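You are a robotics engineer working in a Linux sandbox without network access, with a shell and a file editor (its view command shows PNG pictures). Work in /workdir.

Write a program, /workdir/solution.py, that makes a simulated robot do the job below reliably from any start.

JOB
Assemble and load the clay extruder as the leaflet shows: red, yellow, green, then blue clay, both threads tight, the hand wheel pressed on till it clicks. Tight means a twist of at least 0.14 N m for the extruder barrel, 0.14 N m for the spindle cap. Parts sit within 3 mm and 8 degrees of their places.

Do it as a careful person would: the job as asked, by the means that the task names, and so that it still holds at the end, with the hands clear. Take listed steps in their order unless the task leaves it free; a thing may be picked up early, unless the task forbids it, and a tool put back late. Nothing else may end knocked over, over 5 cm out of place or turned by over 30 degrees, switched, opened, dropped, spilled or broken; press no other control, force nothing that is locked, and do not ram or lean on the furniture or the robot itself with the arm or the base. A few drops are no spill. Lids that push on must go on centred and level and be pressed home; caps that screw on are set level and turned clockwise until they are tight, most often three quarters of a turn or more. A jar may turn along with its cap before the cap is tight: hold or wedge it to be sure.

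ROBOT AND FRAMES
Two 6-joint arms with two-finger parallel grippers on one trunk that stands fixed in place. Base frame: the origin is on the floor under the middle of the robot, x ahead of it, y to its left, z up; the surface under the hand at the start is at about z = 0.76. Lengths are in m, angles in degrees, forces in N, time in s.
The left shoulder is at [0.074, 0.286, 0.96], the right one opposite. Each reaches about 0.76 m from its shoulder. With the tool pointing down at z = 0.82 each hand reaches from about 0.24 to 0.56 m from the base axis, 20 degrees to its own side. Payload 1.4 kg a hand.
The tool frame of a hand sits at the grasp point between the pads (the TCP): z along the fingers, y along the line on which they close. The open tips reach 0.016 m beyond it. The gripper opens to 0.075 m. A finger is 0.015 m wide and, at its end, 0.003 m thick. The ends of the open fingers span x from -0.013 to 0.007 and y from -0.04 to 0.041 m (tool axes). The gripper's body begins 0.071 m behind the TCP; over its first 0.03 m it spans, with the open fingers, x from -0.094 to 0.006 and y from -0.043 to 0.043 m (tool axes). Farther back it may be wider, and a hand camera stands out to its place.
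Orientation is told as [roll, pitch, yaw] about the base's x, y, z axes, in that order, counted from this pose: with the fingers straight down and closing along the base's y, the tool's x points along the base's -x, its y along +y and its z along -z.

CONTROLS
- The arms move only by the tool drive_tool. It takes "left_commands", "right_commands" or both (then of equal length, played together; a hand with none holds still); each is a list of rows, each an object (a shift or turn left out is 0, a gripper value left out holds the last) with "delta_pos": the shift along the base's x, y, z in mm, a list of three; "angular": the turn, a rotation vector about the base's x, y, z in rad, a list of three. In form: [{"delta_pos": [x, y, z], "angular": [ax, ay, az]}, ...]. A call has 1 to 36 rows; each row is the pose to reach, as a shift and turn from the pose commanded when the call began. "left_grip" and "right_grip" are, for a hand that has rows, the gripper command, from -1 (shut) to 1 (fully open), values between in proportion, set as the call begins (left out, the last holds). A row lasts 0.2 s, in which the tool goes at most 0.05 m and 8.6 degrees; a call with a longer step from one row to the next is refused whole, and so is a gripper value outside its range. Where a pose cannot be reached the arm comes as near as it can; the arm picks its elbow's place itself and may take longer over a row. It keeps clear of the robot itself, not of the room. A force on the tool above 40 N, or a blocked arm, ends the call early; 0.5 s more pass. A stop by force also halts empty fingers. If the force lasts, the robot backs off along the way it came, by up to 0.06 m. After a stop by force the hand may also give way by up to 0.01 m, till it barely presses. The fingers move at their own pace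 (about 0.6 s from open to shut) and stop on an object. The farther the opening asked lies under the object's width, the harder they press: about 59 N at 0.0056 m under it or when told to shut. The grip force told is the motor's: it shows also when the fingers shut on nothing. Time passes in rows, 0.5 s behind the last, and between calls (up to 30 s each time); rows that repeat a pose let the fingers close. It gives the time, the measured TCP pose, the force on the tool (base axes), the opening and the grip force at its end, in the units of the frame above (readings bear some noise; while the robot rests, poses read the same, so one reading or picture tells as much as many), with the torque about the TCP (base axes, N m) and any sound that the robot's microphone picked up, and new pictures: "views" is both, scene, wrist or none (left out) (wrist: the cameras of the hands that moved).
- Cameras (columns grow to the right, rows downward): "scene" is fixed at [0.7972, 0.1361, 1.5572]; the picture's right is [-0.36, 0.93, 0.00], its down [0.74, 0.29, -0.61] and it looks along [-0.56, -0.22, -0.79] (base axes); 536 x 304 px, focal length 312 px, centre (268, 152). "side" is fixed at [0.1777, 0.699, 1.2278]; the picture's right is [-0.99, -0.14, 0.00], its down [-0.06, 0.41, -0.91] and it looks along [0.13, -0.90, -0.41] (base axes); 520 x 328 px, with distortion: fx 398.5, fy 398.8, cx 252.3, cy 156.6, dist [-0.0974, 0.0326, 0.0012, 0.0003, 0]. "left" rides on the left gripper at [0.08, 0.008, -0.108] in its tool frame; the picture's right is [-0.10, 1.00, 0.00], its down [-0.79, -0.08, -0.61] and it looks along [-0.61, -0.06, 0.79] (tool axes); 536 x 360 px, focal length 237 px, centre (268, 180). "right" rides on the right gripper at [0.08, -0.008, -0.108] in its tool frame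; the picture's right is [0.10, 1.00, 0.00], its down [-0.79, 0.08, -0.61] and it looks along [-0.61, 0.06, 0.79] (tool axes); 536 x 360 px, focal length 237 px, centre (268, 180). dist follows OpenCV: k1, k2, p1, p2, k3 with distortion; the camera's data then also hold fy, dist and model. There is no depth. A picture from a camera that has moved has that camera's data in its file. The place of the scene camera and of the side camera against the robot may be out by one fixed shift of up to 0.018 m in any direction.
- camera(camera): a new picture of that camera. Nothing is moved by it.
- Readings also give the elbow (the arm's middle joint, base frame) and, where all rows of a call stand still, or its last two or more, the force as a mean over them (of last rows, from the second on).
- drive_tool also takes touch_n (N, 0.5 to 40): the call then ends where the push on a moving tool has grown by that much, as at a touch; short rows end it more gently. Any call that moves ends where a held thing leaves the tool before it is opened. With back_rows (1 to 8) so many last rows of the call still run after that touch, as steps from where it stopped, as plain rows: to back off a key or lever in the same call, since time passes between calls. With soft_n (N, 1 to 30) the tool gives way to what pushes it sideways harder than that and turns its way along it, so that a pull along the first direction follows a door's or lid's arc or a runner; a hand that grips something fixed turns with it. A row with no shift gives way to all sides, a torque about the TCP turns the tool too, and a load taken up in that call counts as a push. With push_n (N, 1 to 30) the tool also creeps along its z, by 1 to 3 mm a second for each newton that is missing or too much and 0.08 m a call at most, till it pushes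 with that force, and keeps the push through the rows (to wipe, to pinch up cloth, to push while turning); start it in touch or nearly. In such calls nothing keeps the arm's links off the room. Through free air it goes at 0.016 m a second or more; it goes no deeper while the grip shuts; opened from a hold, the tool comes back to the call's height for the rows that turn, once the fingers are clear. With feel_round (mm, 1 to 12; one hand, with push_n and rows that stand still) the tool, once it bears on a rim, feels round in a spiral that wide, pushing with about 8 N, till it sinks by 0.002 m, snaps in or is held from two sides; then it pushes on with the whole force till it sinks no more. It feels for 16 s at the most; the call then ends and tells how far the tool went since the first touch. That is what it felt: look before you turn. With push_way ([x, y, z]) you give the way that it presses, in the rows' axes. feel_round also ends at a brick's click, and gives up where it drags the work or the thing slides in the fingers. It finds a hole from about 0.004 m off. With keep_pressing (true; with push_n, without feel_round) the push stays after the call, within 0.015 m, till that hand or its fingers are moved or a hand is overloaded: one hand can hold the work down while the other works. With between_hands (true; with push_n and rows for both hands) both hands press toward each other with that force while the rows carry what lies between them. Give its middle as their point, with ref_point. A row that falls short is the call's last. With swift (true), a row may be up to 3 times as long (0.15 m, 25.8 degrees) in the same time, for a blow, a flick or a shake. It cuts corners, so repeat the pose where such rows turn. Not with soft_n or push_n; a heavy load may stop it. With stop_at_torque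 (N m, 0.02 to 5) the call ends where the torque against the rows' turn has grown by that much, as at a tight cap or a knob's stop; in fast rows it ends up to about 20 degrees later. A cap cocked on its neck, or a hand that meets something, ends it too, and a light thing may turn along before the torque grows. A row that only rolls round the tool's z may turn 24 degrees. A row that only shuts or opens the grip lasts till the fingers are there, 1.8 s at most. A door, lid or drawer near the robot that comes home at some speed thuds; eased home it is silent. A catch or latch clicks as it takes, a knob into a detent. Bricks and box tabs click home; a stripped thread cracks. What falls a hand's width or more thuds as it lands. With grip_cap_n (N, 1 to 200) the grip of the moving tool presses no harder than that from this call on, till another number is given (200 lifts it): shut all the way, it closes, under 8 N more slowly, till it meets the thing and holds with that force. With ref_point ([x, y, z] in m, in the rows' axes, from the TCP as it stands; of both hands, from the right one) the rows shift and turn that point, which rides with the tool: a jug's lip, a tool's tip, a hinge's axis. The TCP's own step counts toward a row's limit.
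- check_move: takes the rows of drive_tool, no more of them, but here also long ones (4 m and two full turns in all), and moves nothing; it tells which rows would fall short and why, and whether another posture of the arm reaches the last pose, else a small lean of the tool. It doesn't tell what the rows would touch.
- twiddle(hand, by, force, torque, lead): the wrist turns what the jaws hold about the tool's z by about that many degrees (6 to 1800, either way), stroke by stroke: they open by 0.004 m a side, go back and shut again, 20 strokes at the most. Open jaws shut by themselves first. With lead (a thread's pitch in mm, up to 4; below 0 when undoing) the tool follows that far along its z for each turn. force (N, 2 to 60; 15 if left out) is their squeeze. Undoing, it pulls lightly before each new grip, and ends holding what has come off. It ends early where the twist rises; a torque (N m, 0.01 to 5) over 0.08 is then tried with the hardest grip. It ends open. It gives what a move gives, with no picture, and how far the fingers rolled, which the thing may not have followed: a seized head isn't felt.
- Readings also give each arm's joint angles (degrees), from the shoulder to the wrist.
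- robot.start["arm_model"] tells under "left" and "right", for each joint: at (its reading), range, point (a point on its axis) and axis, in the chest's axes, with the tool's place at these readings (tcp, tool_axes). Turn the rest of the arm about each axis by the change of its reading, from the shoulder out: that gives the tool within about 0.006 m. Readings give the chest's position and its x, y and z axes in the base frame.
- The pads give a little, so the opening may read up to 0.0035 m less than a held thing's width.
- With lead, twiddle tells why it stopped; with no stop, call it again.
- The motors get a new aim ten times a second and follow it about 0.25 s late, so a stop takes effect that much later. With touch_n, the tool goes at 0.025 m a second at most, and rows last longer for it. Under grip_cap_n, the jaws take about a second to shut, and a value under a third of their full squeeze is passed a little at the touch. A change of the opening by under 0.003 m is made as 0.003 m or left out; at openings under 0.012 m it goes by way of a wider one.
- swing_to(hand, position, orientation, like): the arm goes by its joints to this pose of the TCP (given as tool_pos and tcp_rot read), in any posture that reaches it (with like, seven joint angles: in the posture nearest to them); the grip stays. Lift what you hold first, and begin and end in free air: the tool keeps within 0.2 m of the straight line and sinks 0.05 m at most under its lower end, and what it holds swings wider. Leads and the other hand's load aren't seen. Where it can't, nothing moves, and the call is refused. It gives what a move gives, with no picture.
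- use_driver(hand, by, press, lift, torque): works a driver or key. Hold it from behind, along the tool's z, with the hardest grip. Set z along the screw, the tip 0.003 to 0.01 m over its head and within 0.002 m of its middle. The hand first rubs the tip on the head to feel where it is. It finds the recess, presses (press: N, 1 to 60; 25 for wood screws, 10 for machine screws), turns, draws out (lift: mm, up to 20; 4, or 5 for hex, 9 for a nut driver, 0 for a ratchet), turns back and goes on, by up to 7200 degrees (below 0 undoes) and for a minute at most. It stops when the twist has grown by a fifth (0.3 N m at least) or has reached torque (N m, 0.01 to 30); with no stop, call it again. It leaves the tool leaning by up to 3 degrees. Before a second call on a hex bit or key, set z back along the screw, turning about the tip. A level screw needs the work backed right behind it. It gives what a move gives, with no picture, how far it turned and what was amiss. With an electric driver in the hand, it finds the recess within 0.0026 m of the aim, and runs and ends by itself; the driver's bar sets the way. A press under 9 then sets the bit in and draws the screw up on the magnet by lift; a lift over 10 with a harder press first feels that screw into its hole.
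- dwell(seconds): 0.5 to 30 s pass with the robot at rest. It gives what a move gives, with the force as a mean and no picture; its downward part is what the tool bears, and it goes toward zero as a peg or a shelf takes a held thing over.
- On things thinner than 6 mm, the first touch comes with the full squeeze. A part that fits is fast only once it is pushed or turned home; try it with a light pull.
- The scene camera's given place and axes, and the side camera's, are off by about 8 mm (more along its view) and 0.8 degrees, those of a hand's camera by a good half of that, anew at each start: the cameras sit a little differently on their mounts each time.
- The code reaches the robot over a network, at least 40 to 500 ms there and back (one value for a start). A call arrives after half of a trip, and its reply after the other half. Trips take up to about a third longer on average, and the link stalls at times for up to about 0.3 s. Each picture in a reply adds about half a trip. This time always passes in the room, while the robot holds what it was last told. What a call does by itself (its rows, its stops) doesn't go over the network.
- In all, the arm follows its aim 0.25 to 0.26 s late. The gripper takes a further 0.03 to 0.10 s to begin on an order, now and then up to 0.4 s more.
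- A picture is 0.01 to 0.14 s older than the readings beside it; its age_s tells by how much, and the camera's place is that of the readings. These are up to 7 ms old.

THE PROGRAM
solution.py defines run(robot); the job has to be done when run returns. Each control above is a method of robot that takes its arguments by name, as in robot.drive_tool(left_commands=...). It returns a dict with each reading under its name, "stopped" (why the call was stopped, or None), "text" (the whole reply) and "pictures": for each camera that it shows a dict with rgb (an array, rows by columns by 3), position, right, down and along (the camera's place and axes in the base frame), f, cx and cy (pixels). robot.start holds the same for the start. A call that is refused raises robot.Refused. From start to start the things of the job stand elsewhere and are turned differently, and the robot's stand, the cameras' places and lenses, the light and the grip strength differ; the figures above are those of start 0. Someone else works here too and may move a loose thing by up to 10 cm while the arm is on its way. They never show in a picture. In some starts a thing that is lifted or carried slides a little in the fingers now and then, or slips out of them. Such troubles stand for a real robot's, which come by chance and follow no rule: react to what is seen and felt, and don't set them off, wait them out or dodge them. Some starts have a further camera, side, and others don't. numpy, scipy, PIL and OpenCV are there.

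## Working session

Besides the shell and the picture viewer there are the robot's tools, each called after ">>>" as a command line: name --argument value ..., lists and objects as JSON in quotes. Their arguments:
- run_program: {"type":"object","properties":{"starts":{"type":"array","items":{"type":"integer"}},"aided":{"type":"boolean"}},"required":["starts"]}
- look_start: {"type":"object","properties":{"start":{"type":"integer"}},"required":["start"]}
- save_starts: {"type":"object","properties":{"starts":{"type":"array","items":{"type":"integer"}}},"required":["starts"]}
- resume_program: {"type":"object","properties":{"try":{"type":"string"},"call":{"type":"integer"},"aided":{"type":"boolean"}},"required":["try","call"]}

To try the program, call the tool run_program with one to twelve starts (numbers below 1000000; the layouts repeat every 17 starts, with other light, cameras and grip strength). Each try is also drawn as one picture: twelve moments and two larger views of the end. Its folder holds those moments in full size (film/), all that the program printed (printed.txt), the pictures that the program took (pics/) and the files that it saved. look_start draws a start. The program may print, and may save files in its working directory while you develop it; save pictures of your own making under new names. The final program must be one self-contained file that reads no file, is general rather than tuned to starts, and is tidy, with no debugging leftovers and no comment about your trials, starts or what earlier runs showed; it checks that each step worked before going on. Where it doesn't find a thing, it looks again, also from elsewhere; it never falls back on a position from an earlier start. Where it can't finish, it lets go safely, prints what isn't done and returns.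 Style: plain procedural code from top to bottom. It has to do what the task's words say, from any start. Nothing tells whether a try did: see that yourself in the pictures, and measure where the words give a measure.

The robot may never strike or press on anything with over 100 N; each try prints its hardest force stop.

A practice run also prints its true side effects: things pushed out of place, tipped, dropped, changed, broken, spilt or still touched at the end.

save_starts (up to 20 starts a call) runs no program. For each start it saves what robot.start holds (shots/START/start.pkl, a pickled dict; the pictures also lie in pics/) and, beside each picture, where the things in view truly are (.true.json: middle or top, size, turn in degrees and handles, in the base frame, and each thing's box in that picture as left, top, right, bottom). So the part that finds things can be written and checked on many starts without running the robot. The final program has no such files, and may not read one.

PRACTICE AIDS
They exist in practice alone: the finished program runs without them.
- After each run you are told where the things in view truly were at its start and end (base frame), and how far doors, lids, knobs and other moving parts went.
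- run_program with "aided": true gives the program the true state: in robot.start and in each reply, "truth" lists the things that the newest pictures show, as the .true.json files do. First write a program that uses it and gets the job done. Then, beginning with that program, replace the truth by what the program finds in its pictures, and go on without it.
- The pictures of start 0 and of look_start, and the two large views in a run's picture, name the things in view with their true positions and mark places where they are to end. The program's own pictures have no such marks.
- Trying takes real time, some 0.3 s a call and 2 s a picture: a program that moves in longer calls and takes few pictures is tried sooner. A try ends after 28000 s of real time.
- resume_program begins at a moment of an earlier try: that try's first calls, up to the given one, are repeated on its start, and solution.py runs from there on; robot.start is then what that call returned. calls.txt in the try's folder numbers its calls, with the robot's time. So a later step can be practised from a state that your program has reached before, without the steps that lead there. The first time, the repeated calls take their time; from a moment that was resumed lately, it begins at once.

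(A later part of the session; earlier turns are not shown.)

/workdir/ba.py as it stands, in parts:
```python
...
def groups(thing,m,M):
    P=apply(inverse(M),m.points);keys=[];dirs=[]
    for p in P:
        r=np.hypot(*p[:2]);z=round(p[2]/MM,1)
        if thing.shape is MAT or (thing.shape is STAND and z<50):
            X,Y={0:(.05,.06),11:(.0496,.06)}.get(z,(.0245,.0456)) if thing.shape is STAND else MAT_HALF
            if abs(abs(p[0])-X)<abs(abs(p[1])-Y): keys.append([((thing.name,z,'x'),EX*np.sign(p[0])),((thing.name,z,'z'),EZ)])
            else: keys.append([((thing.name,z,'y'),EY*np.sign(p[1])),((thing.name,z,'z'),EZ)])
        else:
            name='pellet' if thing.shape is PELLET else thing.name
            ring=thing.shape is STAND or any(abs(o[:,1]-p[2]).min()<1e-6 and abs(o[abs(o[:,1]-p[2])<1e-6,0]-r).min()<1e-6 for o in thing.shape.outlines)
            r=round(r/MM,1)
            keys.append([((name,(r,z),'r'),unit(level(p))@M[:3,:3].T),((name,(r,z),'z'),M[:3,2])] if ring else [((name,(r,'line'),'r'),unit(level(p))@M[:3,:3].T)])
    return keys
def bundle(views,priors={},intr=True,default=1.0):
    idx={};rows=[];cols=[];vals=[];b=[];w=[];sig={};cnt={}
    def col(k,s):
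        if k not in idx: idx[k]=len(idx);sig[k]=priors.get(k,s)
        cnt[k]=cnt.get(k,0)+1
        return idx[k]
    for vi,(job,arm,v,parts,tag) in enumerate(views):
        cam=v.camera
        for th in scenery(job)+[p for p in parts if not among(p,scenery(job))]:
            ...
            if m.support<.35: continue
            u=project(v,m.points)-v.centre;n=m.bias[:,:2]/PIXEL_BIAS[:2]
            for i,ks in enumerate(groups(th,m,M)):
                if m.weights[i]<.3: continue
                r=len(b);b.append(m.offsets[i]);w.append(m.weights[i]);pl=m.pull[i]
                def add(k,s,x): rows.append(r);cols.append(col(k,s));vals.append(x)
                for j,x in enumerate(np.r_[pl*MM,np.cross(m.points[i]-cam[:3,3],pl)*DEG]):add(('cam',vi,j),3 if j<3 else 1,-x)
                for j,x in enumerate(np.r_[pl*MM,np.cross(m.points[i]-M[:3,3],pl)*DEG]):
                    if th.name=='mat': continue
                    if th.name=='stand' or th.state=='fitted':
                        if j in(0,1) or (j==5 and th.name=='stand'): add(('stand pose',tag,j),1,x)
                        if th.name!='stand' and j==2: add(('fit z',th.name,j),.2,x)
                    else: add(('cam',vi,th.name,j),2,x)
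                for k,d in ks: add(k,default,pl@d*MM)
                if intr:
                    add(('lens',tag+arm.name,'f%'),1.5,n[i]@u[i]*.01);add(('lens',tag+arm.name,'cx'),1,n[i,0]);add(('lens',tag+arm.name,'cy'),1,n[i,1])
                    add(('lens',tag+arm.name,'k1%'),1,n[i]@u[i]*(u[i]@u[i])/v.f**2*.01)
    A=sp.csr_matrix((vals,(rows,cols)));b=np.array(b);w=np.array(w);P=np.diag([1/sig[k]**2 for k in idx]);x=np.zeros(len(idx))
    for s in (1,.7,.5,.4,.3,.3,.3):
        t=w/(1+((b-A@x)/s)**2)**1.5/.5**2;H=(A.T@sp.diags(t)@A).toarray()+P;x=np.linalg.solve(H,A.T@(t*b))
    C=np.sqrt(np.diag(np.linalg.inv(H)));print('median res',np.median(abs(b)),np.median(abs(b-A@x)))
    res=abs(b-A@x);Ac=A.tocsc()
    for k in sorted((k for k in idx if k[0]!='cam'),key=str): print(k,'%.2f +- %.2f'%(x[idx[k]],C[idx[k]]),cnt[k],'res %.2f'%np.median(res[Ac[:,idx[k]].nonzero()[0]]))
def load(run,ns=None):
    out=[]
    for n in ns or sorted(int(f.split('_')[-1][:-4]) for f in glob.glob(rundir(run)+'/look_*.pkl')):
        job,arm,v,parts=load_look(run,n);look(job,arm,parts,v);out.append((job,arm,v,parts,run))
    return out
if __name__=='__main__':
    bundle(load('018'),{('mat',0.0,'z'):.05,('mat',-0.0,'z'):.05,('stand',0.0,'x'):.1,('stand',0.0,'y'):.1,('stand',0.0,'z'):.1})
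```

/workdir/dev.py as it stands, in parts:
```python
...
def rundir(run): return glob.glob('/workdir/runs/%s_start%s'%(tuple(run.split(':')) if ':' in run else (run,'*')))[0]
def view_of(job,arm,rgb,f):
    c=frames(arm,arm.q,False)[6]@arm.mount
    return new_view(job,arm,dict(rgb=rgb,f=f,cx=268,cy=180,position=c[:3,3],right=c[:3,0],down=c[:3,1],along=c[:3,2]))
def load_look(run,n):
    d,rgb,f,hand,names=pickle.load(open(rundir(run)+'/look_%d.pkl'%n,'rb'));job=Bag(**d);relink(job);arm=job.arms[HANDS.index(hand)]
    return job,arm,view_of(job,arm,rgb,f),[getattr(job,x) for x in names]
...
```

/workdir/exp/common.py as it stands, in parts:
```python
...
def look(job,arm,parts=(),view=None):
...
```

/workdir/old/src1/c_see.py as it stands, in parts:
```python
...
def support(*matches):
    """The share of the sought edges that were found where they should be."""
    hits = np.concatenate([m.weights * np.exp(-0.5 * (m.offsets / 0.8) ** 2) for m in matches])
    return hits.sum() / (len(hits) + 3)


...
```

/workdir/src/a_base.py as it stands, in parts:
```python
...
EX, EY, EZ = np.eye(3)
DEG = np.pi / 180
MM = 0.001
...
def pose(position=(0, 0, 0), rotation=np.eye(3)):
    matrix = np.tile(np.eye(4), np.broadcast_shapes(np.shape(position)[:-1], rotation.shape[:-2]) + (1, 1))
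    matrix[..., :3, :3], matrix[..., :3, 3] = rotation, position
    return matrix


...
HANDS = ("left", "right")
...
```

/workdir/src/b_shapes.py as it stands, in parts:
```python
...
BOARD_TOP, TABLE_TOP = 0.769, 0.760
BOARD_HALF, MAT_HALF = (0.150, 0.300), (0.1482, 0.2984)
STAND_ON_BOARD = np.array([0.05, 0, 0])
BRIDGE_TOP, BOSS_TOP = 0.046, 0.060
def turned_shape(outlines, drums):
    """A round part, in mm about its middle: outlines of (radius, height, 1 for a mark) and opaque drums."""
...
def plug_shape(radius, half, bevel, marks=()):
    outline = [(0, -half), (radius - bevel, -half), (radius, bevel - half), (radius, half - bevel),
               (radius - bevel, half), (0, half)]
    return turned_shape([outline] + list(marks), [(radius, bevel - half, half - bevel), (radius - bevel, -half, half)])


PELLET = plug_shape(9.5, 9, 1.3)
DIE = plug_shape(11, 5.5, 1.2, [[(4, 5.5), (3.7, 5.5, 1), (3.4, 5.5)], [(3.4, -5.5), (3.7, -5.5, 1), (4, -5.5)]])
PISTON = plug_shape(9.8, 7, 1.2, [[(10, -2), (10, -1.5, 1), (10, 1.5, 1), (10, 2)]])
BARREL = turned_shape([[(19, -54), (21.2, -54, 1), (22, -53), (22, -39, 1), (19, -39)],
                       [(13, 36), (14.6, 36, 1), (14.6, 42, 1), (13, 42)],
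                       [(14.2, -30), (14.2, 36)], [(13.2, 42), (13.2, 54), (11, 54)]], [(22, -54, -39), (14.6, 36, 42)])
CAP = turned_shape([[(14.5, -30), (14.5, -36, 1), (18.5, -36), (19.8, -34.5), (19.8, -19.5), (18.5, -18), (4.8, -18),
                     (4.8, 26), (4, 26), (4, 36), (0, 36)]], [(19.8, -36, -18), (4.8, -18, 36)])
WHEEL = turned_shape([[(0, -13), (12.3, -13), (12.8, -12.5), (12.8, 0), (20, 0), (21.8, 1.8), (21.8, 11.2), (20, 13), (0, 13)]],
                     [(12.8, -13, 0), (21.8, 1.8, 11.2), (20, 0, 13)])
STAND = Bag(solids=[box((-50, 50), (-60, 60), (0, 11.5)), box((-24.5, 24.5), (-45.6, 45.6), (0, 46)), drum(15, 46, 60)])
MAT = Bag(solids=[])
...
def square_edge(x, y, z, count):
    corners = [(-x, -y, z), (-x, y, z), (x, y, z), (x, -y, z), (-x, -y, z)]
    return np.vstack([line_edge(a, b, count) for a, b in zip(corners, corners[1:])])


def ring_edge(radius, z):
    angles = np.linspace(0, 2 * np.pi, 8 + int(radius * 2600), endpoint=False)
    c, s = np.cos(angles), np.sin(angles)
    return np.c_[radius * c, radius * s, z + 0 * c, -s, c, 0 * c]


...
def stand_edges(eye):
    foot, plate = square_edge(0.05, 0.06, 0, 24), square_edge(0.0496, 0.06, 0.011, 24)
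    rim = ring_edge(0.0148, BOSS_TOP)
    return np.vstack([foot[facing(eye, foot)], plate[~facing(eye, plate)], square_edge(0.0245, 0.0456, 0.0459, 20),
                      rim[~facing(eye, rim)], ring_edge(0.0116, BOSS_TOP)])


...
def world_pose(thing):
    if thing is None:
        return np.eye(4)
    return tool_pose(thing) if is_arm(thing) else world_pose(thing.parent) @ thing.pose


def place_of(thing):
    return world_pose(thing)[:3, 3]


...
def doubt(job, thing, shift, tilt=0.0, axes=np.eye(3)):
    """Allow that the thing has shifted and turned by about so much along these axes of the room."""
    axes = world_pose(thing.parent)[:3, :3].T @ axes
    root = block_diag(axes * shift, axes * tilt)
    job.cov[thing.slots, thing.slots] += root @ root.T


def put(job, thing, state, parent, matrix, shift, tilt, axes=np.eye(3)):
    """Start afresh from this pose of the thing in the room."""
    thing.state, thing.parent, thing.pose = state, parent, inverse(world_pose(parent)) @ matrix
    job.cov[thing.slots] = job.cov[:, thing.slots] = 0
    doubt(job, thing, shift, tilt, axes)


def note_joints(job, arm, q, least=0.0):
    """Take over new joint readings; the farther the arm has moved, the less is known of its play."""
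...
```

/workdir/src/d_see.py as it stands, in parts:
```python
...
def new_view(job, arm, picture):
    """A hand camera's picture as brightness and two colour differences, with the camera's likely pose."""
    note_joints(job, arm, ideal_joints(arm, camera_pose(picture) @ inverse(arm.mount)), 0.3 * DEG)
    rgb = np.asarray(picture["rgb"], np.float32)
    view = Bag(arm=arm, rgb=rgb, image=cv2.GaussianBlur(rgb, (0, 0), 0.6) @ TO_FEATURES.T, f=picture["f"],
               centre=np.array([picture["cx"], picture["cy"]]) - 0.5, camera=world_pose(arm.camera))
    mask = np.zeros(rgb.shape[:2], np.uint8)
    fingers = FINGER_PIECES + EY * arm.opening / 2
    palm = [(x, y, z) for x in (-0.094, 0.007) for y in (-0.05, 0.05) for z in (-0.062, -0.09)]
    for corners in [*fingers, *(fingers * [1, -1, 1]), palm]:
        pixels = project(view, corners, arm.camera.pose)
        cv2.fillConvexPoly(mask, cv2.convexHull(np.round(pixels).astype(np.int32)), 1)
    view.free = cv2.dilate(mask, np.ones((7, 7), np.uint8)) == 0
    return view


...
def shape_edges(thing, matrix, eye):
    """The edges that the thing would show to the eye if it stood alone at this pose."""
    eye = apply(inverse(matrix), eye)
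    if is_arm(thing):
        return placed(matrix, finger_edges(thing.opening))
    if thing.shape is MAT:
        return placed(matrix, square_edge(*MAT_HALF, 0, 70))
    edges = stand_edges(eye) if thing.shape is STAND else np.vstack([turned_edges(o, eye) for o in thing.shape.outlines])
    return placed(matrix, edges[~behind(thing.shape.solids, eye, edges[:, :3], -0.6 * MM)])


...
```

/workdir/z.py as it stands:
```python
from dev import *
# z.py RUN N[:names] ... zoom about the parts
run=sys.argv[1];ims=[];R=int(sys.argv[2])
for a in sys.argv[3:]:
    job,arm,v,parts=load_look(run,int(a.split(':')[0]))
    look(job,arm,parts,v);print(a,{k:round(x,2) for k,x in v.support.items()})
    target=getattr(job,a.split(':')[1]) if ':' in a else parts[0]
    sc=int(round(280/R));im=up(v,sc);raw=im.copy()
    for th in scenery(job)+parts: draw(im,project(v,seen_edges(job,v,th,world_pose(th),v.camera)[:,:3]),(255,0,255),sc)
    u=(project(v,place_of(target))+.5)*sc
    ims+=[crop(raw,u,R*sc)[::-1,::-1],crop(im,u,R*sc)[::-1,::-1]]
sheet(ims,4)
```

```bash
cd /workdir && python - <<'EOF'
s=open('ba.py').read()
s=s.replace("""add(('lens',tag+arm.name,'f%'),1.5,n[i]@u[i]*.01);add(('lens',tag+arm.name,'cx'),1,n[i,0]);add(('lens',tag+arm.name,'cy'),1,n[i,1])
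                    add(('lens',tag+arm.name,'k1%'),1,n[i]@u[i]*(u[i]@u[i])/v.f**2*.01)""","""add(('lens','fx%'),1.5,n[i,0]*u[i,0]*.01);add(('lens','fy%'),1.5,n[i,1]*u[i,1]*.01);add(('lens','cx'),1,n[i,0]);add(('lens','cy'),1,n[i,1])
                    add(('lens','k1%'),1,n[i]@u[i]*(u[i]@u[i])/v.f**2*.01)""")
s=s.replace("""            if abs(abs(p[0])-X)<abs(abs(p[1])-Y): keys""","""            if thing.shape is MAT:
                k=int(abs(abs(p[0])-X)>abs(abs(p[1])-Y));keys.append([((thing.name,'xy'[k],np.sign(p[k]),int(np.floor(p[1-k]/(Y,X)[k]*1.5+1.5))),np.eye(3)[k]*np.sign(p[k]))])
            elif abs(abs(p[0])-X)<abs(abs(p[1])-Y): keys""")
open('ba.py','w').write(s)
EOF
cat > t21.py <<'EOF'
from ba import *
PR={('stand',0.0,'x'):.1,('stand',0.0,'y'):.1,('stand',0.0,'z'):.1}
V=load('010')+load('013')+load('017')+load('018')
bundle(V,PR);print('mat----');bundle(V,PR,False)
EOF
python t21.py | sed 's/np.float64//g' | grep -E "lens|mat|stand'|median|barrel"
```

```text
median res 0.3185005632935928 0.14899886347021649
('barrel', ((13.2), 'line'), 'r') 0.29 +- 0.04 581 res 0.64
('barrel', ((13.2), (54.0)), 'r') 0.35 +- 0.06 915 res 0.29
('barrel', ((13.2), (54.0)), 'z') 1.17 +- 0.22 915 res 0.29
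('barrel', ((14.2), 'line'), 'r') 0.02 +- 0.02 2693 res 0.24
('barrel', ((14.6), 'line'), 'r') 0.15 +- 0.03 288 res 0.20
('barrel', ((14.6), (36.0)), 'r') -0.22 +- 0.04 1249 res 0.22
('barrel', ((14.6), (36.0)), 'z') -0.64 +- 0.20 1249 res 0.22
('barrel', ((14.6), (42.0)), 'r') -0.45 +- 0.02 2047 res 0.23
('barrel', ((14.6), (42.0)), 'z') 0.51 +- 0.20 2047 res 0.23
('barrel', ((21.2), (-54.0)), 'r') 0.64 +- 0.13 410 res 0.39
('barrel', ((21.2), (-54.0)), 'z') -0.34 +- 0.19 410 res 0.39
('barrel', ((22.0), 'line'), 'r') 0.31 +- 0.03 868 res 0.25
('barrel', ((22.0), (-39.0)), 'r') 0.36 +- 0.02 3582 res 0.23
('barrel', ((22.0), (-39.0)), 'z') -0.16 +- 0.18 3582 res 0.23
('barrel', ((22.0), (-53.0)), 'r') 0.08 +- 0.05 554 res 0.20
('barrel', ((22.0), (-53.0)), 'z') -0.63 +- 0.22 554 res 0.20
('fit z', 'barrel', 2) -0.06 +- 0.17 10368 res 0.24
('lens', 'cx') 0.45 +- 0.10 31608 res 0.15
('lens', 'cy') 0.50 +- 0.20 31608 res 0.15
('lens', 'fx%') -0.43 +- 0.07 31608 res 0.15
('lens', 'fy%') -0.43 +- 0.09 31608 res 0.15
('lens', 'k1%') -0.13 +- 0.05 31608 res 0.15
('mat', 'x', (-1.0), 0) -0.01 +- 0.23 309 res 0.05
('mat', 'x', (-1.0), 1) -0.07 +- 0.22 473 res 0.07
('mat', 'x', (-1.0), 2) -0.17 +- 0.22 821 res 0.06
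('mat', 'x', (1.0), 0) -1.34 +- 0.24 678 res 0.08
('mat', 'x', (1.0), 1) -1.42 +- 0.22 1098 res 0.08
('mat', 'x', (1.0), 2) -1.59 +- 0.23 804 res 0.09
('mat', 'y', (-1.0), 0) 0.57 +- 0.40 259 res 0.14
('mat', 'y', (-1.0), 1) 1.39 +- 0.33 818 res 0.09
('mat', 'y', (-1.0), 2) 1.39 +- 0.34 752 res 0.07
('mat', 'y', (1.0), 0) 0.48 +- 0.32 777 res 0.13
('mat', 'y', (1.0), 1) 0.63 +- 0.31 950 res 0.12
('mat', 'y', (1.0), 2) 0.67 +- 0.32 985 res 0.10
('stand', ((11.6), (60.0)), 'r') -0.15 +- 0.04 549 res 0.34
('stand', ((11.6), (60.0)), 'z') -0.13 +- 0.08 549 res 0.34
('stand', ((14.8), (60.0)), 'r') 0.21 +- 0.06 364 res 0.27
('stand', ((14.8), (60.0)), 'z') -0.18 +- 0.10 364 res 0.27
('stand', (0.0), 'x') -0.04 +- 0.05 750 res 0.19
('stand', (0.0), 'y') -0.14 +- 0.06 406 res 0.11
('stand', (0.0), 'z') 0.41 +- 0.06 1156 res 0.15
('stand', (11.0), 'x') 0.02 +- 0.07 785 res 0.18
('stand', (11.0), 'y') -0.03 +- 0.08 541 res 0.14
('stand', (11.0), 'z') -0.00 +- 0.08 1326 res 0.16
('stand', (45.9), 'x') 0.05 +- 0.03 1946 res 0.18
('stand', (45.9), 'y') -0.01 +- 0.04 2273 res 0.10
('stand', (45.9), 'z') 0.18 +- 0.07 4219 res 0.13
mat----
median res 0.3185005632935928 0.1521515160896582
('barrel', ((13.2), 'line'), 'r') 0.30 +- 0.04 581 res 0.67
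('barrel', ((13.2), (54.0)), 'r') 0.35 +- 0.06 915 res 0.29
('barrel', ((13.2), (54.0)), 'z') 1.06 +- 0.20 915 res 0.29
('barrel', ((14.2), 'line'), 'r') 0.01 +- 0.02 2693 res 0.24
('barrel', ((14.6), 'line'), 'r') 0.15 +- 0.03 288 res 0.21
('barrel', ((14.6), (36.0)), 'r') -0.23 +- 0.04 1249 res 0.22
('barrel', ((14.6), (36.0)), 'z') -0.71 +- 0.19 1249 res 0.22
('barrel', ((14.6), (42.0)), 'r') -0.46 +- 0.02 2047 res 0.23
('barrel', ((14.6), (42.0)), 'z') 0.43 +- 0.19 2047 res 0.23
('barrel', ((21.2), (-54.0)), 'r') 0.66 +- 0.13 410 res 0.39
('barrel', ((21.2), (-54.0)), 'z') -0.42 +- 0.19 410 res 0.39
('barrel', ((22.0), 'line'), 'r') 0.30 +- 0.03 868 res 0.25
('barrel', ((22.0), (-39.0)), 'r') 0.37 +- 0.02 3582 res 0.22
('barrel', ((22.0), (-39.0)), 'z') -0.23 +- 0.18 3582 res 0.22
('barrel', ((22.0), (-53.0)), 'r') 0.10 +- 0.05 554 res 0.20
('barrel', ((22.0), (-53.0)), 'z') -0.69 +- 0.22 554 res 0.20
('fit z', 'barrel', 2) -0.07 +- 0.17 10368 res 0.24
('mat', 'x', (-1.0), 0) -0.24 +- 0.22 309 res 0.05
('mat', 'x', (-1.0), 1) -0.27 +- 0.21 473 res 0.07
('mat', 'x', (-1.0), 2) -0.48 +- 0.22 821 res 0.07
('mat', 'x', (1.0), 0) -1.47 +- 0.23 678 res 0.08
('mat', 'x', (1.0), 1) -1.62 +- 0.21 1098 res 0.10
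('mat', 'x', (1.0), 2) -1.93 +- 0.22 804 res 0.11
('mat', 'y', (-1.0), 0) 0.25 +- 0.39 259 res 0.14
('mat', 'y', (-1.0), 1) 1.01 +- 0.31 818 res 0.10
('mat', 'y', (-1.0), 2) 0.78 +- 0.32 752 res 0.07
('mat', 'y', (1.0), 0) 0.19 +- 0.31 777 res 0.13
('mat', 'y', (1.0), 1) 0.26 +- 0.30 950 res 0.12
('mat', 'y', (1.0), 2) 0.21 +- 0.31 985 res 0.10
('stand', ((11.6), (60.0)), 'r') -0.16 +- 0.04 549 res 0.35
('stand', ((11.6), (60.0)), 'z') -0.22 +- 0.08 549 res 0.35
('stand', ((14.8), (60.0)), 'r') 0.23 +- 0.06 364 res 0.26
('stand', ((14.8), (60.0)), 'z') -0.31 +- 0.10 364 res 0.26
('stand', (0.0), 'x') -0.01 +- 0.05 750 res 0.22
('stand', (0.0), 'y') -0.16 +- 0.06 406 res 0.12
('stand', (0.0), 'z') 0.45 +- 0.06 1156 res 0.17
('stand', (11.0), 'x') -0.04 +- 0.07 785 res 0.18
('stand', (11.0), 'y') -0.04 +- 0.08 541 res 0.14
('stand', (11.0), 'z') -0.07 +- 0.08 1326 res 0.16
('stand', (45.9), 'x') 0.03 +- 0.03 1946 res 0.18
('stand', (45.9), 'y') 0.00 +- 0.04 2273 res 0.09
('stand', (45.9), 'z') 0.08 +- 0.06 4219 res 0.12
```

```bash
cd /workdir && python - <<'EOF'
s=open('src/b_shapes.py').read()
s=s.replace("""BARREL = turned_shape([[(19, -54), (21.2, -54, 1), (22, -53), (22, -39, 1), (19, -39)],
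                       [(13, 36), (14.6, 36, 1), (14.6, 42, 1), (13, 42)],
                       [(14.2, -30), (14.2, 36)], [(13.2, 42), (13.2, 54), (11, 54)]], [(22, -54, -39), (14.6, 36, 42)])""","""BARREL = turned_shape([[(19, -54), (21.6, -54, 1), (22.2, -53.4), (22.2, -39.2, 1), (19, -39.2)],
                       [(13, 35.2), (14.4, 35.2, 1), (14.4, 42.1, 1), (13, 42.1)],
                       [(14.2, -30), (14.2, 35)], [(13.5, 51), (13.5, 54.2), (11, 54.2)]], [(22.2, -54, -39.2), (14.4, 35.2, 42.1)])""")
s=s.replace("(0.1482, 0.2984)","(0.1474, 0.2991)")
s=s.replace("DIE = plug_shape(11, 5.5, 1.2","DIE = plug_shape(10.8, 5.5, 1.1")
s=s.replace("PISTON = plug_shape(9.8, 7, 1.2, [[(10, -2), (10, -1.5, 1), (10, 1.5, 1), (10, 2)]])","PISTON = plug_shape(9.7, 7, 1.2, [[(9.8, -2), (9.8, -1.4, 1), (9.8, 1.4, 1), (9.8, 2)]])")
s=s.replace("square_edge(0.05, 0.06, 0, 24)","square_edge(0.05, 0.06, 0.0003, 24)")
open('src/b_shapes.py','w').write(s)
s=open('src/d_see.py').read()
s=s.replace('np.array([picture["cx"], picture["cy"]]) - 0.5','np.array([picture["cx"], picture["cy"]])')
open('src/d_see.py','w').write(s)
EOF
cat > t22.py <<'EOF'
from dev import *
def replay(run,ns,prep=None):
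    job=None
    for n in ns:
        j,arm,v,parts=load_look(run,n)
        if job is None:
            job=j
            if prep: prep(job)
        else:
            for a,b in zip(job.arms,j.arms): note_joints(job,a,b.q);a.opening=b.opening
            for a,b in zip(job.parts,j.parts):
                if a.state!=b.state:
                    par={'left':job.arms[0],'right':job.arms[1],'stand':job.stand}.get(b.parent.name if b.parent else None)
                    put(job,a,b.state,par,world_pose(par)@b.pose,1.5*MM if b.state=='held' else .3*MM,DEG)
            arm=job.arms[HANDS.index(arm.name)];parts=[getattr(job,p.name) for p in parts]
            v=view_of(job,arm,v.rgb,v.f)
        for p in parts:
            if p.state=='held' and p.parent is arm: doubt(job,p,MM,DEG)
        look(job,arm,parts,v);print(n,arm.name,{k:round(float(x),2) for k,x in v.support.items()},[place_of(p) for p in parts],place_of(job.barrel))
    return job
def prep(job):
    put(job,job.barrel,'fitted',job.stand,world_pose(job.stand)@pose(EZ*.1),.1*MM,0.)
    for a in job.arms: job.cov[a.slots,a.slots]+=np.diag(np.tile([.5*MM]*3+[.1*DEG]*3,8)**2);doubt(job,a.camera,MM,.2*DEG)
    doubt(job,job.board,MM*np.array([1,1,0]));doubt(job,job.stand,MM*np.array([1,1,0]))
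if __name__=='__main__':
    replay('018',sorted(int(f.split('_')[-1][:-4]) for f in glob.glob(rundir('018')+'/look_*.pkl')),prep)
EOF
python t22.py
```

```text
346 left {'mat': 0.96, 'stand': 0.78, 'barrel': 0.64} [] [0.471 0.008 0.869]
348 left {'mat': 0.96, 'stand': 0.78, 'barrel': 0.65} [] [0.4707 0.0085 0.869 ]
350 left {'mat': 0.88, 'stand': 0.79, 'barrel': 0.7} [] [0.4708 0.0083 0.869 ]
353 right {'mat': 0.33, 'stand': 0.77, 'barrel': 0.71} [] [0.4708 0.0085 0.8691]
355 right {'mat': 0.7, 'stand': 0.75, 'barrel': 0.72} [] [0.4708 0.0085 0.8691]
357 right {'mat': 0.91, 'stand': 0.83, 'barrel': 0.74} [] [0.4708 0.0084 0.8691]
360 left {'mat': 0.88, 'stand': 0.84, 'barrel': 0.8, 'green': 0.92} [array([0.3024, 0.0387, 0.778 ])] [0.4709 0.0084 0.8691]
362 left {'mat': 0.91, 'stand': 0.88, 'barrel': 0.0, 'green': 0.85} [array([0.3025, 0.0388, 0.778 ])] [0.4709 0.0084 0.8691]
368 left {'mat': 0.95, 'stand': 0.83, 'barrel': 0.69, 'green': 0.88} [array([0.4746, 0.011 , 0.969 ])] [0.4709 0.0084 0.8691]
369 right {'mat': 0.79, 'stand': 0.85, 'barrel': 0.75, 'green': 0.73} [array([0.4748, 0.0108, 0.9692])] [0.4709 0.0084 0.8691]
378 left {'mat': 0.93, 'stand': 0.75, 'barrel': 0.8, 'green': 0.88} [array([0.4718, 0.008 , 0.9391])] [0.471  0.0084 0.8691]
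379 right {'mat': 0.82, 'stand': 0.84, 'barrel': 0.83, 'green': 0.77} [array([0.4719, 0.008 , 0.9392])] [0.471  0.0084 0.8691]
381 right {'mat': 0.83, 'stand': 0.84, 'barrel': 0.82, 'green': 0.67} [array([0.472 , 0.0094, 0.93  ])] [0.471  0.0084 0.8691]
384 right {'mat': 0.82, 'stand': 0.85, 'barrel': 0.83, 'green': 0.49} [array([0.471 , 0.0085, 0.8796])] [0.471  0.0084 0.8691]
386 left {'mat': 0.93, 'stand': 0.92, 'barrel': 0.72, 'blue': 0.92} [array([0.3344, 0.1478, 0.778 ])] [0.471  0.0084 0.8691]
388 left {'mat': 0.91, 'stand': 0.9, 'barrel': 0.5, 'blue': 0.88} [array([0.3345, 0.1478, 0.7781])] [0.471  0.0084 0.8691]
397 left {'mat': 0.95, 'stand': 0.81, 'barrel': 0.78, 'blue': 0.88} [array([0.4702, 0.0067, 0.9696])] [0.471  0.0084 0.8691]
398 right {'mat': 0.82, 'stand': 0.83, 'barrel': 0.83, 'blue': 0.75} [array([0.4705, 0.0065, 0.9697])] [0.471  0.0084 0.8692]
407 left {'mat': 0.95, 'stand': 0.78, 'barrel': 0.81, 'blue': 0.88} [array([0.4717, 0.0078, 0.9408])] [0.471  0.0084 0.8692]
408 right {'mat': 0.83, 'stand': 0.83, 'barrel': 0.82, 'blue': 0.76} [array([0.4718, 0.0078, 0.9409])] [0.471  0.0084 0.8692]
410 right {'mat': 0.85, 'stand': 0.85, 'barrel': 0.8, 'blue': 0.77} [array([0.4711, 0.0082, 0.9283])] [0.471  0.0084 0.8692]
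413 right {'mat': 0.84, 'stand': 0.85, 'barrel': 0.82, 'blue': 0.66} [array([0.4711, 0.0084, 0.8975])] [0.471  0.0084 0.8692]
415 left {'mat': 0.88, 'stand': 0.9, 'barrel': 0.81, 'piston': 0.77} [array([0.3611, 0.2959, 0.776 ])] [0.471  0.0084 0.8692]
417 left {'mat': 0.89, 'stand': 0.9, 'barrel': 0.66, 'piston': 0.8} [array([0.3616, 0.2957, 0.7761])] [0.4709 0.0084 0.8692]
421 left {'mat': 0.94, 'stand': 0.83, 'barrel': 0.77, 'piston': 0.87} [array([0.4718, 0.0069, 0.9665])] [0.4709 0.0084 0.8692]
422 right {'mat': 0.85, 'stand': 0.86, 'barrel': 0.84, 'piston': 0.87} [array([0.4718, 0.0069, 0.9667])] [0.4709 0.0084 0.8692]
426 left {'mat': 0.95, 'stand': 0.82, 'barrel': 0.81, 'piston': 0.88} [array([0.4724, 0.0086, 0.9383])] [0.4709 0.0084 0.8692]
427 right {'mat': 0.86, 'stand': 0.85, 'barrel': 0.86, 'piston': 0.86} [array([0.4726, 0.0085, 0.9383])] [0.4709 0.0084 0.8692]
435 left {'mat': 0.95, 'stand': 0.78, 'barrel': 0.8, 'piston': 0.87} [array([0.4734, 0.0087, 0.9386])] [0.4709 0.0084 0.8692]
436 right {'mat': 0.87, 'stand': 0.84, 'barrel': 0.85, 'piston': 0.85} [array([0.4735, 0.0086, 0.9386])] [0.4709 0.0084 0.8692]
439 left {'mat': 0.95, 'stand': 0.78, 'barrel': 0.79, 'piston': 0.84} [array([0.4721, 0.0087, 0.9382])] [0.4709 0.0084 0.8692]
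440 right {'mat': 0.87, 'stand': 0.84, 'barrel': 0.84, 'piston': 0.84} [array([0.4722, 0.0086, 0.9382])] [0.4709 0.0084 0.8692]
445 left {'mat': 0.96, 'stand': 0.8, 'barrel': 0.8, 'piston': 0.8} [array([0.4712, 0.0074, 0.9381])] [0.4709 0.0084 0.8692]
446 right {'mat': 0.88, 'stand': 0.85, 'barrel': 0.84, 'piston': 0.85} [array([0.4712, 0.0075, 0.9382])] [0.4709 0.0084 0.8692]
448 left {'mat': 0.96, 'stand': 0.79, 'barrel': 0.79, 'piston': 0.79} [array([0.4714, 0.0078, 0.9383])] [0.4709 0.0084 0.8692]
449 right {'mat': 0.88, 'stand': 0.85, 'barrel': 0.84, 'piston': 0.85} [array([0.4715, 0.0078, 0.9384])] [0.471  0.0084 0.8692]
451 right {'mat': 0.88, 'stand': 0.85, 'barrel': 0.83, 'piston': 0.7} [array([0.4708, 0.0079, 0.9291])] [0.471  0.0084 0.8692]
454 right {'mat': 0.84, 'stand': 0.83, 'barrel': 0.82, 'piston': 0.67} [array([0.471 , 0.0085, 0.9139])] [0.4709 0.0084 0.8692]
```

```bash
cd /workdir && cat > t23.py <<'EOF'
import t22,dev,sys
from dev import *
k=float(sys.argv[1])
vo=dev.view_of
def view_of(job,arm,rgb,f): return vo(job,arm,rgb,237.1*k)
dev.view_of=t22.view_of=view_of
t22.replay('018',sorted(int(f.split('_')[-1][:-4]) for f in glob.glob(rundir('018')+'/look_*.pkl')),t22.prep)
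EOF
for k in 0.995 1.005; do python t23.py $k | grep -E "^(379|408|449|353|346|415|386)"; done
```

```text
346 left {'mat': 0.96, 'stand': 0.78, 'barrel': 0.65} [] [0.471  0.0078 0.869 ]
353 right {'mat': 0.36, 'stand': 0.75, 'barrel': 0.73} [] [0.4708 0.0085 0.869 ]
379 right {'mat': 0.86, 'stand': 0.85, 'barrel': 0.82, 'green': 0.77} [array([0.4719, 0.008 , 0.9391])] [0.471  0.0085 0.8691]
386 left {'mat': 0.93, 'stand': 0.93, 'barrel': 0.74, 'blue': 0.92} [array([0.3342, 0.1477, 0.778 ])] [0.4711 0.0084 0.8692]
408 right {'mat': 0.86, 'stand': 0.83, 'barrel': 0.82, 'blue': 0.75} [array([0.4718, 0.0078, 0.9409])] [0.4711 0.0085 0.8692]
415 left {'mat': 0.91, 'stand': 0.9, 'barrel': 0.81, 'piston': 0.77} [array([0.3613, 0.296 , 0.776 ])] [0.471  0.0084 0.8692]
449 right {'mat': 0.91, 'stand': 0.85, 'barrel': 0.84, 'piston': 0.84} [array([0.4715, 0.0078, 0.9384])] [0.471  0.0084 0.8693]
346 left {'mat': 0.95, 'stand': 0.76, 'barrel': 0.62} [] [0.471  0.0082 0.869 ]
353 right {'mat': 0.27, 'stand': 0.78, 'barrel': 0.7} [] [0.4708 0.0085 0.869 ]
379 right {'mat': 0.78, 'stand': 0.84, 'barrel': 0.83, 'green': 0.76} [array([0.4718, 0.008 , 0.9392])] [0.4709 0.0084 0.8691]
386 left {'mat': 0.88, 'stand': 0.89, 'barrel': 0.69, 'blue': 0.92} [array([0.3346, 0.1479, 0.778 ])] [0.471  0.0084 0.8691]
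408 right {'mat': 0.79, 'stand': 0.83, 'barrel': 0.82, 'blue': 0.76} [array([0.4717, 0.0078, 0.9409])] [0.471  0.0084 0.8692]
415 left {'mat': 0.84, 'stand': 0.9, 'barrel': 0.81, 'piston': 0.77} [array([0.361 , 0.2958, 0.776 ])] [0.4709 0.0084 0.8692]
449 right {'mat': 0.85, 'stand': 0.85, 'barrel': 0.85, 'piston': 0.85} [array([0.4715, 0.0078, 0.9383])] [0.4709 0.0084 0.8692]
```

```bash
cd /workdir && python - <<'EOF'
s=open('ba.py').read()
s=s.replace("""                    else: add(('cam',vi,th.name,j),2,x)""","""                    elif th.state=='loose' and anchors:
                        if j<2: add(('anchor',th.name,j),.3,x)
                    else: add(('cam',vi,th.name,j),2,x)""")
s=s.replace("intr=True,default=1.0","intr=True,default=1.0,anchors=False")
s=s.replace("add(('stand pose',tag,j),1,x)","add(('stand pose',tag,j),.05 if anchors else 1,x)")
s=s.replace("""                for k,d in ks: add(k,default,pl@d*MM)""","""                for k,d in ks: add(k,default*(3 if th.name=='mat' else 1),pl@d*MM)""")
open('ba.py','w').write(s)
EOF
cat > t24.py <<'EOF'
from ba import *
P=dict(die=pose([.332,-.037,.7745]),red=pose([.436,-.088,.778]),yellow=pose([.342,.085,.778]),green=pose([.303,.038,.778]),blue=pose([.335,.146,.778]),piston=pose([.362,.293,.776]),wheel=pose([.351,-.278,.782]))
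V=[]
for run in ('010','013'):
  for n in sorted(int(f.split('_')[-1][:-4]) for f in glob.glob(rundir(run)+'/look_*.pkl')):
    job,arm,v,parts=load_look(run,n)
    parts=[getattr(job,k) for k in P if getattr(job,k).state=='loose']
    job.cov*=0
    for p in parts: put(job,p,'loose',None,P[p.name],np.array([2,2,0])*MM,0.)
    put(job,job.stand,'loose',None,pose([.47,.01,BOARD_TOP]),0.,0.);put(job,job.board,'lost',None,pose([.42,.01,BOARD_TOP]),np.array([1,1,0])*MM,0.)
    doubt(job,arm.camera,3*MM,.7*DEG)
    look(job,arm,parts,v)
    print(n,{p.name:((place_of(p)-P[p.name][:3,3])/MM)[:2].round(1).tolist() for p in parts if v.support.get(p.name,0)>.6})
    V.append((job,arm,v,[p for p in parts if v.support.get(p.name,0)>.6],run))
EOF
python t24.py
```

```text
4 {'die': [-1.2, -0.5], 'red': [-0.2, -0.8], 'wheel': [-0.9, -1.0]}
6 {'die': [-0.6, -0.0], 'yellow': [-1.2, 0.3], 'green': [-1.3, 0.1], 'blue': [-1.1, 0.7], 'wheel': [-0.1, 0.1]}
8 {'red': [-0.7, -1.3]}
10 {'die': [-1.4, -0.2], 'red': [-0.4, -0.5], 'yellow': [-2.1, 0.8], 'wheel': [-0.5, 0.1]}
13 {'yellow': [2.3, -0.5], 'blue': [1.0, -0.1], 'piston': [-1.9, 1.8]}
15 {'die': [-2.9, 1.3], 'yellow': [-0.0, -2.3], 'blue': [0.4, -2.5]}
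17 {'die': [-2.3, -0.9], 'red': [-0.6, -1.4], 'wheel': [-1.2, -1.3]}
19 {'die': [-1.2, -1.1], 'red': [-0.3, -0.9], 'yellow': [-1.2, 1.0], 'green': [-1.4, -0.1], 'blue': [-1.1, 0.9], 'piston': [0.2, -0.1]}
22 {'die': [-1.3, -0.7], 'red': [-0.4, -1.2], 'wheel': [-0.9, -1.3]}
24 {'die': [-1.0, -0.5], 'yellow': [-1.1, -0.2], 'green': [-1.1, -0.1]}
36 {'red': [-0.5, -1.4], 'wheel': [-0.8, -1.1]}
37 {'yellow': [-1.4, 1.4], 'green': [-1.7, 0.3], 'blue': [-1.3, 1.5], 'piston': [-1.0, 0.4]}
46 {'red': [-0.4, -1.3], 'wheel': [-0.4, -1.2]}
47 {'yellow': [-1.4, 0.6], 'green': [-1.6, -0.6], 'blue': [-1.4, 0.9], 'piston': [-1.0, -0.5]}
49 {'red': [-0.5, -1.3], 'wheel': [-0.5, -1.1]}
50 {'yellow': [-1.4, 0.7], 'green': [-1.6, -0.6], 'blue': [-1.4, 0.9], 'piston': [-1.1, -0.3]}
52 {'yellow': [-1.4, 0.5], 'green': [-1.6, -0.5], 'blue': [-1.4, 0.8], 'piston': [-1.1, -0.3]}
55 {'red': [-0.4, -1.2], 'wheel': [-0.5, -1.7]}
57 {}
59 {'blue': [-0.7, 1.7]}
61 {'blue': [-0.4, 0.5], 'piston': [-0.1, 3.4]}
66 {}
67 {'yellow': [-1.4, 1.3], 'green': [-1.6, 0.1], 'blue': [-1.3, 1.2], 'piston': [-0.8, -0.0]}
72 {}
73 {'yellow': [-1.3, 1.2], 'green': [-1.7, 0.1], 'blue': [-1.2, 1.3], 'piston': [-0.8, -0.0]}
79 {}
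80 {'yellow': [-1.3, 1.3], 'green': [-1.6, 0.3], 'blue': [-1.3, 1.3], 'piston': [-0.8, -0.1]}
83 {}
84 {'yellow': [-1.2, 1.3], 'green': [-1.4, 0.3], 'blue': [-1.3, 1.3], 'piston': [-0.9, -0.1]}
87 {}
88 {'yellow': [-1.2, 1.3], 'green': [-1.6, 0.4], 'blue': [-1.2, 1.5], 'piston': [-0.9, 0.1]}
90 {}
91 {'yellow': [-1.2, 1.3], 'green': [-1.4, 0.3], 'blue': [-1.1, 1.3], 'piston': [-0.9, 0.3]}
93 {'yellow': [-1.2, 1.2], 'green': [-1.3, 0.2], 'blue': [-1.2, 1.3], 'piston': [-1.0, 0.4]}
95 {'yellow': [-1.3, 1.2], 'green': [-1.4, 0.2], 'blue': [-1.2, 1.3], 'piston': [-0.9, 0.3]}
97 {'yellow': [-1.2, 1.2], 'green': [-1.3, 0.2], 'blue': [-1.1, 1.4], 'piston': [-1.0, 0.6]}
```

```bash
cd /workdir && python - <<'EOF'
s=open('t24.py').read()
s=s.replace("    print(n,{","    if 0: print(n,{")
s=s.replace("    V.append(","    for p in parts: p.pose=P[p.name]\n    V.append(")
s=s.replace("    for p in parts: p.pose=P[p.name]\n","    for p in parts: p.true=P[p.name]\n")
s+="bundle(V,{},True,1.,True)\n"
open('t24.py','w').write(s)
s=open('ba.py').read()
s=s.replace("""                        if j<2: add(('anchor',th.name,j),.3,x)""","""                        if j<2: add(('anchor',th.name,j),.3,x);b[-1]+=x*(M[j,3]-th.true[j,3])/MM""")
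s=s.replace("""keys.append([((thing.name,'xy'[k],np.sign(p[k]),int(np.floor(p[1-k]/(Y,X)[k]*1.5+1.5))),np.eye(3)[k]*np.sign(p[k]))])""","""keys.append([((thing.name,'xy'[k],np.sign(p[k])),np.eye(3)[k]*np.sign(p[k])),(('mat z',),EZ)])""")
s=s.replace("{0:(.05,.06),11:","{0.3:(.05,.06),11:")
s=s.replace("                    if th.name=='mat': continue\n","                    if th.name=='mat':\n                        if anchors and j<2: b[-1]+=x*(M[j,3]-(.42,.01)[j])/MM\n                        continue\n")
open('ba.py','w').write(s)
EOF
python t24.py | sed 's/np.float64//g'
```

```text
median res 0.385173922287664 0.11813328487687126
('anchor', 'blue', 0) -0.27 +- 0.11 688 res 0.13
('anchor', 'blue', 1) -0.04 +- 0.15 688 res 0.13
('anchor', 'die', 0) -0.08 +- 0.11 411 res 0.14
('anchor', 'die', 1) 0.03 +- 0.12 411 res 0.14
('anchor', 'green', 0) -0.17 +- 0.12 407 res 0.10
('anchor', 'green', 1) -0.24 +- 0.10 407 res 0.10
('anchor', 'piston', 0) -0.30 +- 0.12 1135 res 0.17
('anchor', 'piston', 1) 0.36 +- 0.23 1135 res 0.17
('anchor', 'red', 0) -0.24 +- 0.08 403 res 0.12
('anchor', 'red', 1) 0.05 +- 0.11 403 res 0.12
('anchor', 'wheel', 0) 0.15 +- 0.14 558 res 0.10
('anchor', 'wheel', 1) -0.10 +- 0.26 558 res 0.10
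('anchor', 'yellow', 0) -0.25 +- 0.10 783 res 0.12
('anchor', 'yellow', 1) 0.03 +- 0.10 783 res 0.12
('die', ((10.8), 'line'), 'r') -0.28 +- 0.06 65 res 0.27
('die', ((10.8), (-4.4)), 'r') -0.32 +- 0.15 63 res 0.13
('die', ((10.8), (-4.4)), 'z') -0.03 +- 0.33 63 res 0.13
('die', ((10.8), (4.4)), 'r') -0.34 +- 0.11 75 res 0.14
('die', ((10.8), (4.4)), 'z') 0.50 +- 0.29 75 res 0.14
('die', ((3.7), (5.5)), 'r') -0.27 +- 0.06 119 res 0.18
('die', ((3.7), (5.5)), 'z') 0.17 +- 0.22 119 res 0.18
('die', ((9.7), (-5.5)), 'r') 0.08 +- 0.59 38 res 0.13
('die', ((9.7), (-5.5)), 'z') 0.35 +- 0.46 38 res 0.13
('die', ((9.7), (5.5)), 'r') 0.03 +- 0.44 51 res 0.10
('die', ((9.7), (5.5)), 'z') 0.19 +- 0.35 51 res 0.10
('lens', 'cx') 0.45 +- 0.15 11001 res 0.12
('lens', 'cy') 0.32 +- 0.34 11001 res 0.12
('lens', 'fx%') -0.15 +- 0.10 11001 res 0.12
('lens', 'fy%') -0.46 +- 0.17 11001 res 0.12
('lens', 'k1%') -0.08 +- 0.05 11001 res 0.12
('mat z',) -0.07 +- 0.22 3035 res 0.09
('mat', 'x', (-1.0)) -1.79 +- 0.14 604 res 0.07
('mat', 'x', (1.0)) -2.16 +- 0.16 787 res 0.09
('mat', 'y', (-1.0)) -3.17 +- 0.34 634 res 0.09
('mat', 'y', (1.0)) -3.37 +- 0.25 1010 res 0.10
('pellet', ((8.2), (-9.0)), 'r') 0.17 +- 0.30 270 res 0.14
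('pellet', ((8.2), (-9.0)), 'z') 0.87 +- 0.28 270 res 0.14
('pellet', ((8.2), (9.0)), 'r') -0.09 +- 0.17 580 res 0.08
('pellet', ((8.2), (9.0)), 'z') 0.18 +- 0.22 580 res 0.08
('pellet', ((9.5), 'line'), 'r') -0.18 +- 0.02 725 res 0.13
('pellet', ((9.5), (-7.7)), 'r') -0.30 +- 0.07 323 res 0.15
('pellet', ((9.5), (-7.7)), 'z') 0.31 +- 0.23 323 res 0.15
('pellet', ((9.5), (7.7)), 'r') -0.26 +- 0.05 383 res 0.11
('pellet', ((9.5), (7.7)), 'z') 0.26 +- 0.22 383 res 0.11
('piston', ((8.5), (-7.0)), 'r') -1.18 +- 0.47 178 res 0.09
('piston', ((8.5), (-7.0)), 'z') -0.57 +- 0.29 178 res 0.09
('piston', ((8.5), (7.0)), 'r') -0.33 +- 0.70 178 res 0.71
('piston', ((8.5), (7.0)), 'z') 0.13 +- 0.34 178 res 0.71
('piston', ((9.7), 'line'), 'r') -0.03 +- 0.08 186 res 0.17
('piston', ((9.7), (-5.8)), 'r') -0.82 +- 0.28 51 res 0.24
('piston', ((9.7), (-5.8)), 'z') 0.40 +- 0.53 51 res 0.24
('piston', ((9.7), (5.8)), 'r') -0.46 +- 0.24 54 res 0.23
('piston', ((9.7), (5.8)), 'z') -0.61 +- 0.54 54 res 0.23
('piston', ((9.8), (-1.4)), 'r') -0.38 +- 0.17 244 res 0.09
('piston', ((9.8), (-1.4)), 'z') -0.65 +- 0.23 244 res 0.09
('piston', ((9.8), (1.4)), 'r') 1.72 +- 0.24 244 res 0.40
('piston', ((9.8), (1.4)), 'z') 3.44 +- 0.30 244 res 0.40
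('stand pose', '010', 0) -0.02 +- 0.05 2738 res 0.16
('stand pose', '010', 1) 0.03 +- 0.05 2738 res 0.16
('stand pose', '010', 5) -0.02 +- 0.03 2738 res 0.16
('stand pose', '013', 0) 0.04 +- 0.05 843 res 0.11
('stand pose', '013', 1) -0.03 +- 0.05 843 res 0.11
('stand pose', '013', 5) -0.03 +- 0.04 843 res 0.11
('stand', ((11.6), (60.0)), 'r') -0.34 +- 0.04 553 res 0.32
('stand', ((11.6), (60.0)), 'z') -0.53 +- 0.21 553 res 0.32
('stand', ((14.8), (60.0)), 'r') -0.08 +- 0.07 374 res 0.27
('stand', ((14.8), (60.0)), 'z') -0.53 +- 0.21 374 res 0.27
('stand', (0.3), 'x') -0.89 +- 0.09 293 res 0.18
('stand', (0.3), 'y') -1.00 +- 0.09 207 res 0.16
('stand', (0.3), 'z') 0.39 +- 0.22 500 res 0.17
('stand', (11.0), 'x') -0.32 +- 0.09 147 res 0.12
('stand', (11.0), 'y') -0.53 +- 0.12 216 res 0.17
('stand', (11.0), 'z') -0.11 +- 0.22 363 res 0.16
('stand', (45.9), 'x') -0.43 +- 0.03 860 res 0.11
('stand', (45.9), 'y') -0.55 +- 0.05 931 res 0.10
('stand', (45.9), 'z') -0.10 +- 0.20 1791 res 0.10
('wheel', ((12.3), (-13.0)), 'r') -0.40 +- 0.49 81 res 0.06
('wheel', ((12.3), (-13.0)), 'z') 0.44 +- 0.36 81 res 0.06
('wheel', ((12.8), 'line'), 'r') -0.06 +- 0.11 49 res 0.18
('wheel', ((12.8), (-12.5)), 'r') -0.70 +- 0.26 39 res 0.15
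('wheel', ((12.8), (-12.5)), 'z') 0.34 +- 0.48 39 res 0.15
('wheel', ((20.0), (0.0)), 'r') 0.34 +- 0.47 119 res 0.18
('wheel', ((20.0), (0.0)), 'z') 0.25 +- 0.35 119 res 0.18
('wheel', ((20.0), (13.0)), 'r') -0.13 +- 0.47 107 res 0.09
('wheel', ((20.0), (13.0)), 'z') -1.28 +- 0.33 107 res 0.09
('wheel', ((21.8), 'line'), 'r') -0.16 +- 0.09 64 res 0.08
('wheel', ((21.8), (1.8)), 'r') -0.51 +- 0.18 54 res 0.12
('wheel', ((21.8), (1.8)), 'z') 0.05 +- 0.38 54 res 0.12
('wheel', ((21.8), (11.2)), 'r') -0.78 +- 0.21 45 res 0.08
('wheel', ((21.8), (11.2)), 'z') -0.76 +- 0.44 45 res 0.08
```

```bash
cd /workdir && python - <<'EOF'
s=open('src/b_shapes.py').read()
a=s.index("PELLET = plug_shape");b=s.index("CAP = turned_shape")
s=s[:a]+'''PELLET = plug_shape(9.3, 8.9, 1.2)
DIE = plug_shape(10.6, 5.5, 1.0, [[(4, 5.5), (3.5, 5.5, 1), (3, 5.5)], [(3, -5.5), (3.5, -5.5, 1), (4, -5.5)]])
PISTON = plug_shape(9.6, 7, 1.2, [[(9.6, -2), (9.6, -1.5, 1), (9.6, 1.5, 1), (9.6, 2)]])
BARREL = turned_shape([[(19, -54), (21.4, -54, 1), (22, -53.4), (22, -39.9, 1), (19, -39.9)],
                       [(13, 33.9), (14.3, 33.9, 1), (14.3, 41, 1), (13, 41)],
                       [(14, -30), (14, 33)], [(13.3, 50), (13.3, 53.6), (11, 53.6)]], [(22, -54, -39.9), (14.3, 33.9, 41)])
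'''+s[b:]
s=s.replace("(0.1474, 0.2991)","(0.1456, 0.296)")
s=s.replace("square_edge(0.05, 0.06, 0.0003, 24), square_edge(0.0496, 0.06, 0.011, 24)","square_edge(0.0492, 0.0592, 0.0006, 24), square_edge(0.0493, 0.0594, 0.0109, 24)")
s=s.replace("rim = ring_edge(0.0148, BOSS_TOP)","rim = ring_edge(0.0147, 0.0595)").replace("square_edge(0.0245, 0.0456, 0.0459, 20)","square_edge(0.0241, 0.045, 0.0457, 20)").replace("ring_edge(0.0116, BOSS_TOP)","ring_edge(0.0113, 0.0595)")
s=s.replace("""WHEEL = turned_shape([[(0, -13), (12.3, -13), (12.8, -12.5), (12.8, 0), (20, 0), (21.8, 1.8), (21.8, 11.2), (20, 13), (0, 13)]],
                     [(12.8, -13, 0), (21.8, 1.8, 11.2), (20, 0, 13)])""","""WHEEL = turned_shape([[(0, -13), (12, -13), (12.5, -12.5), (12.5, 0), (20, 0), (21.5, 1.8), (21.5, 10.5), (19.8, 12.2), (0, 12.2)]],
                     [(12.5, -13, 0), (21.5, 1.8, 10.5), (19.8, 0, 12.2)])""")
open('src/b_shapes.py','w').write(s)
s=open('ba.py').read()
s=s.replace("{0.3:(.05,.06),11:","{0.6:(.05,.06),10.9:")
open('ba.py','w').write(s)
EOF
python t22.py | grep -E "^(379|408|449|353|346|415|386|360|448)"; python z.py 018 30 448 449 417 415
```

```text
346 left {'mat': 0.96, 'stand': 0.79, 'barrel': 0.68} [] [0.4705 0.008  0.869 ]
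353 right {'mat': 0.02, 'stand': 0.8, 'barrel': 0.68} [] [0.4703 0.0085 0.8691]
360 left {'mat': 0.93, 'stand': 0.87, 'barrel': 0.76, 'green': 0.91} [array([0.3038, 0.0384, 0.778 ])] [0.4703 0.0084 0.8691]
379 right {'mat': 0.89, 'stand': 0.84, 'barrel': 0.83, 'green': 0.78} [array([0.4714, 0.0079, 0.9375])] [0.4704 0.0084 0.8692]
386 left {'mat': 0.95, 'stand': 0.89, 'barrel': 0.68, 'blue': 0.89} [array([0.3355, 0.1466, 0.778 ])] [0.4703 0.0085 0.8692]
408 right {'mat': 0.9, 'stand': 0.84, 'barrel': 0.84, 'blue': 0.78} [array([0.4712, 0.0079, 0.9392])] [0.4703 0.0085 0.8692]
415 left {'mat': 0.87, 'stand': 0.86, 'barrel': 0.78, 'piston': 0.76} [array([0.3613, 0.2932, 0.776 ])] [0.4701 0.0086 0.8692]
448 left {'mat': 0.96, 'stand': 0.8, 'barrel': 0.79, 'piston': 0.79} [array([0.4706, 0.008 , 0.9367])] [0.4701 0.0086 0.8693]
449 right {'mat': 0.92, 'stand': 0.84, 'barrel': 0.85, 'piston': 0.83} [array([0.4706, 0.008 , 0.9367])] [0.4701 0.0086 0.8693]
448 {'mat': np.float64(0.8), 'stand': np.float64(0.74), 'barrel': np.float64(0.75), 'piston': np.float64(0.74)}
449 {'mat': np.float64(0.86), 'stand': np.float64(0.8), 'barrel': np.float64(0.74), 'piston': np.float64(0.85)}
417 {'mat': np.float64(0.75), 'stand': np.float64(0.84), 'barrel': np.float64(0.69), 'piston': np.float64(0.52)}
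415 {'mat': np.float64(0.92), 'stand': np.float64(0.86), 'barrel': np.float64(0.81), 'piston': np.float64(0.77)}
```

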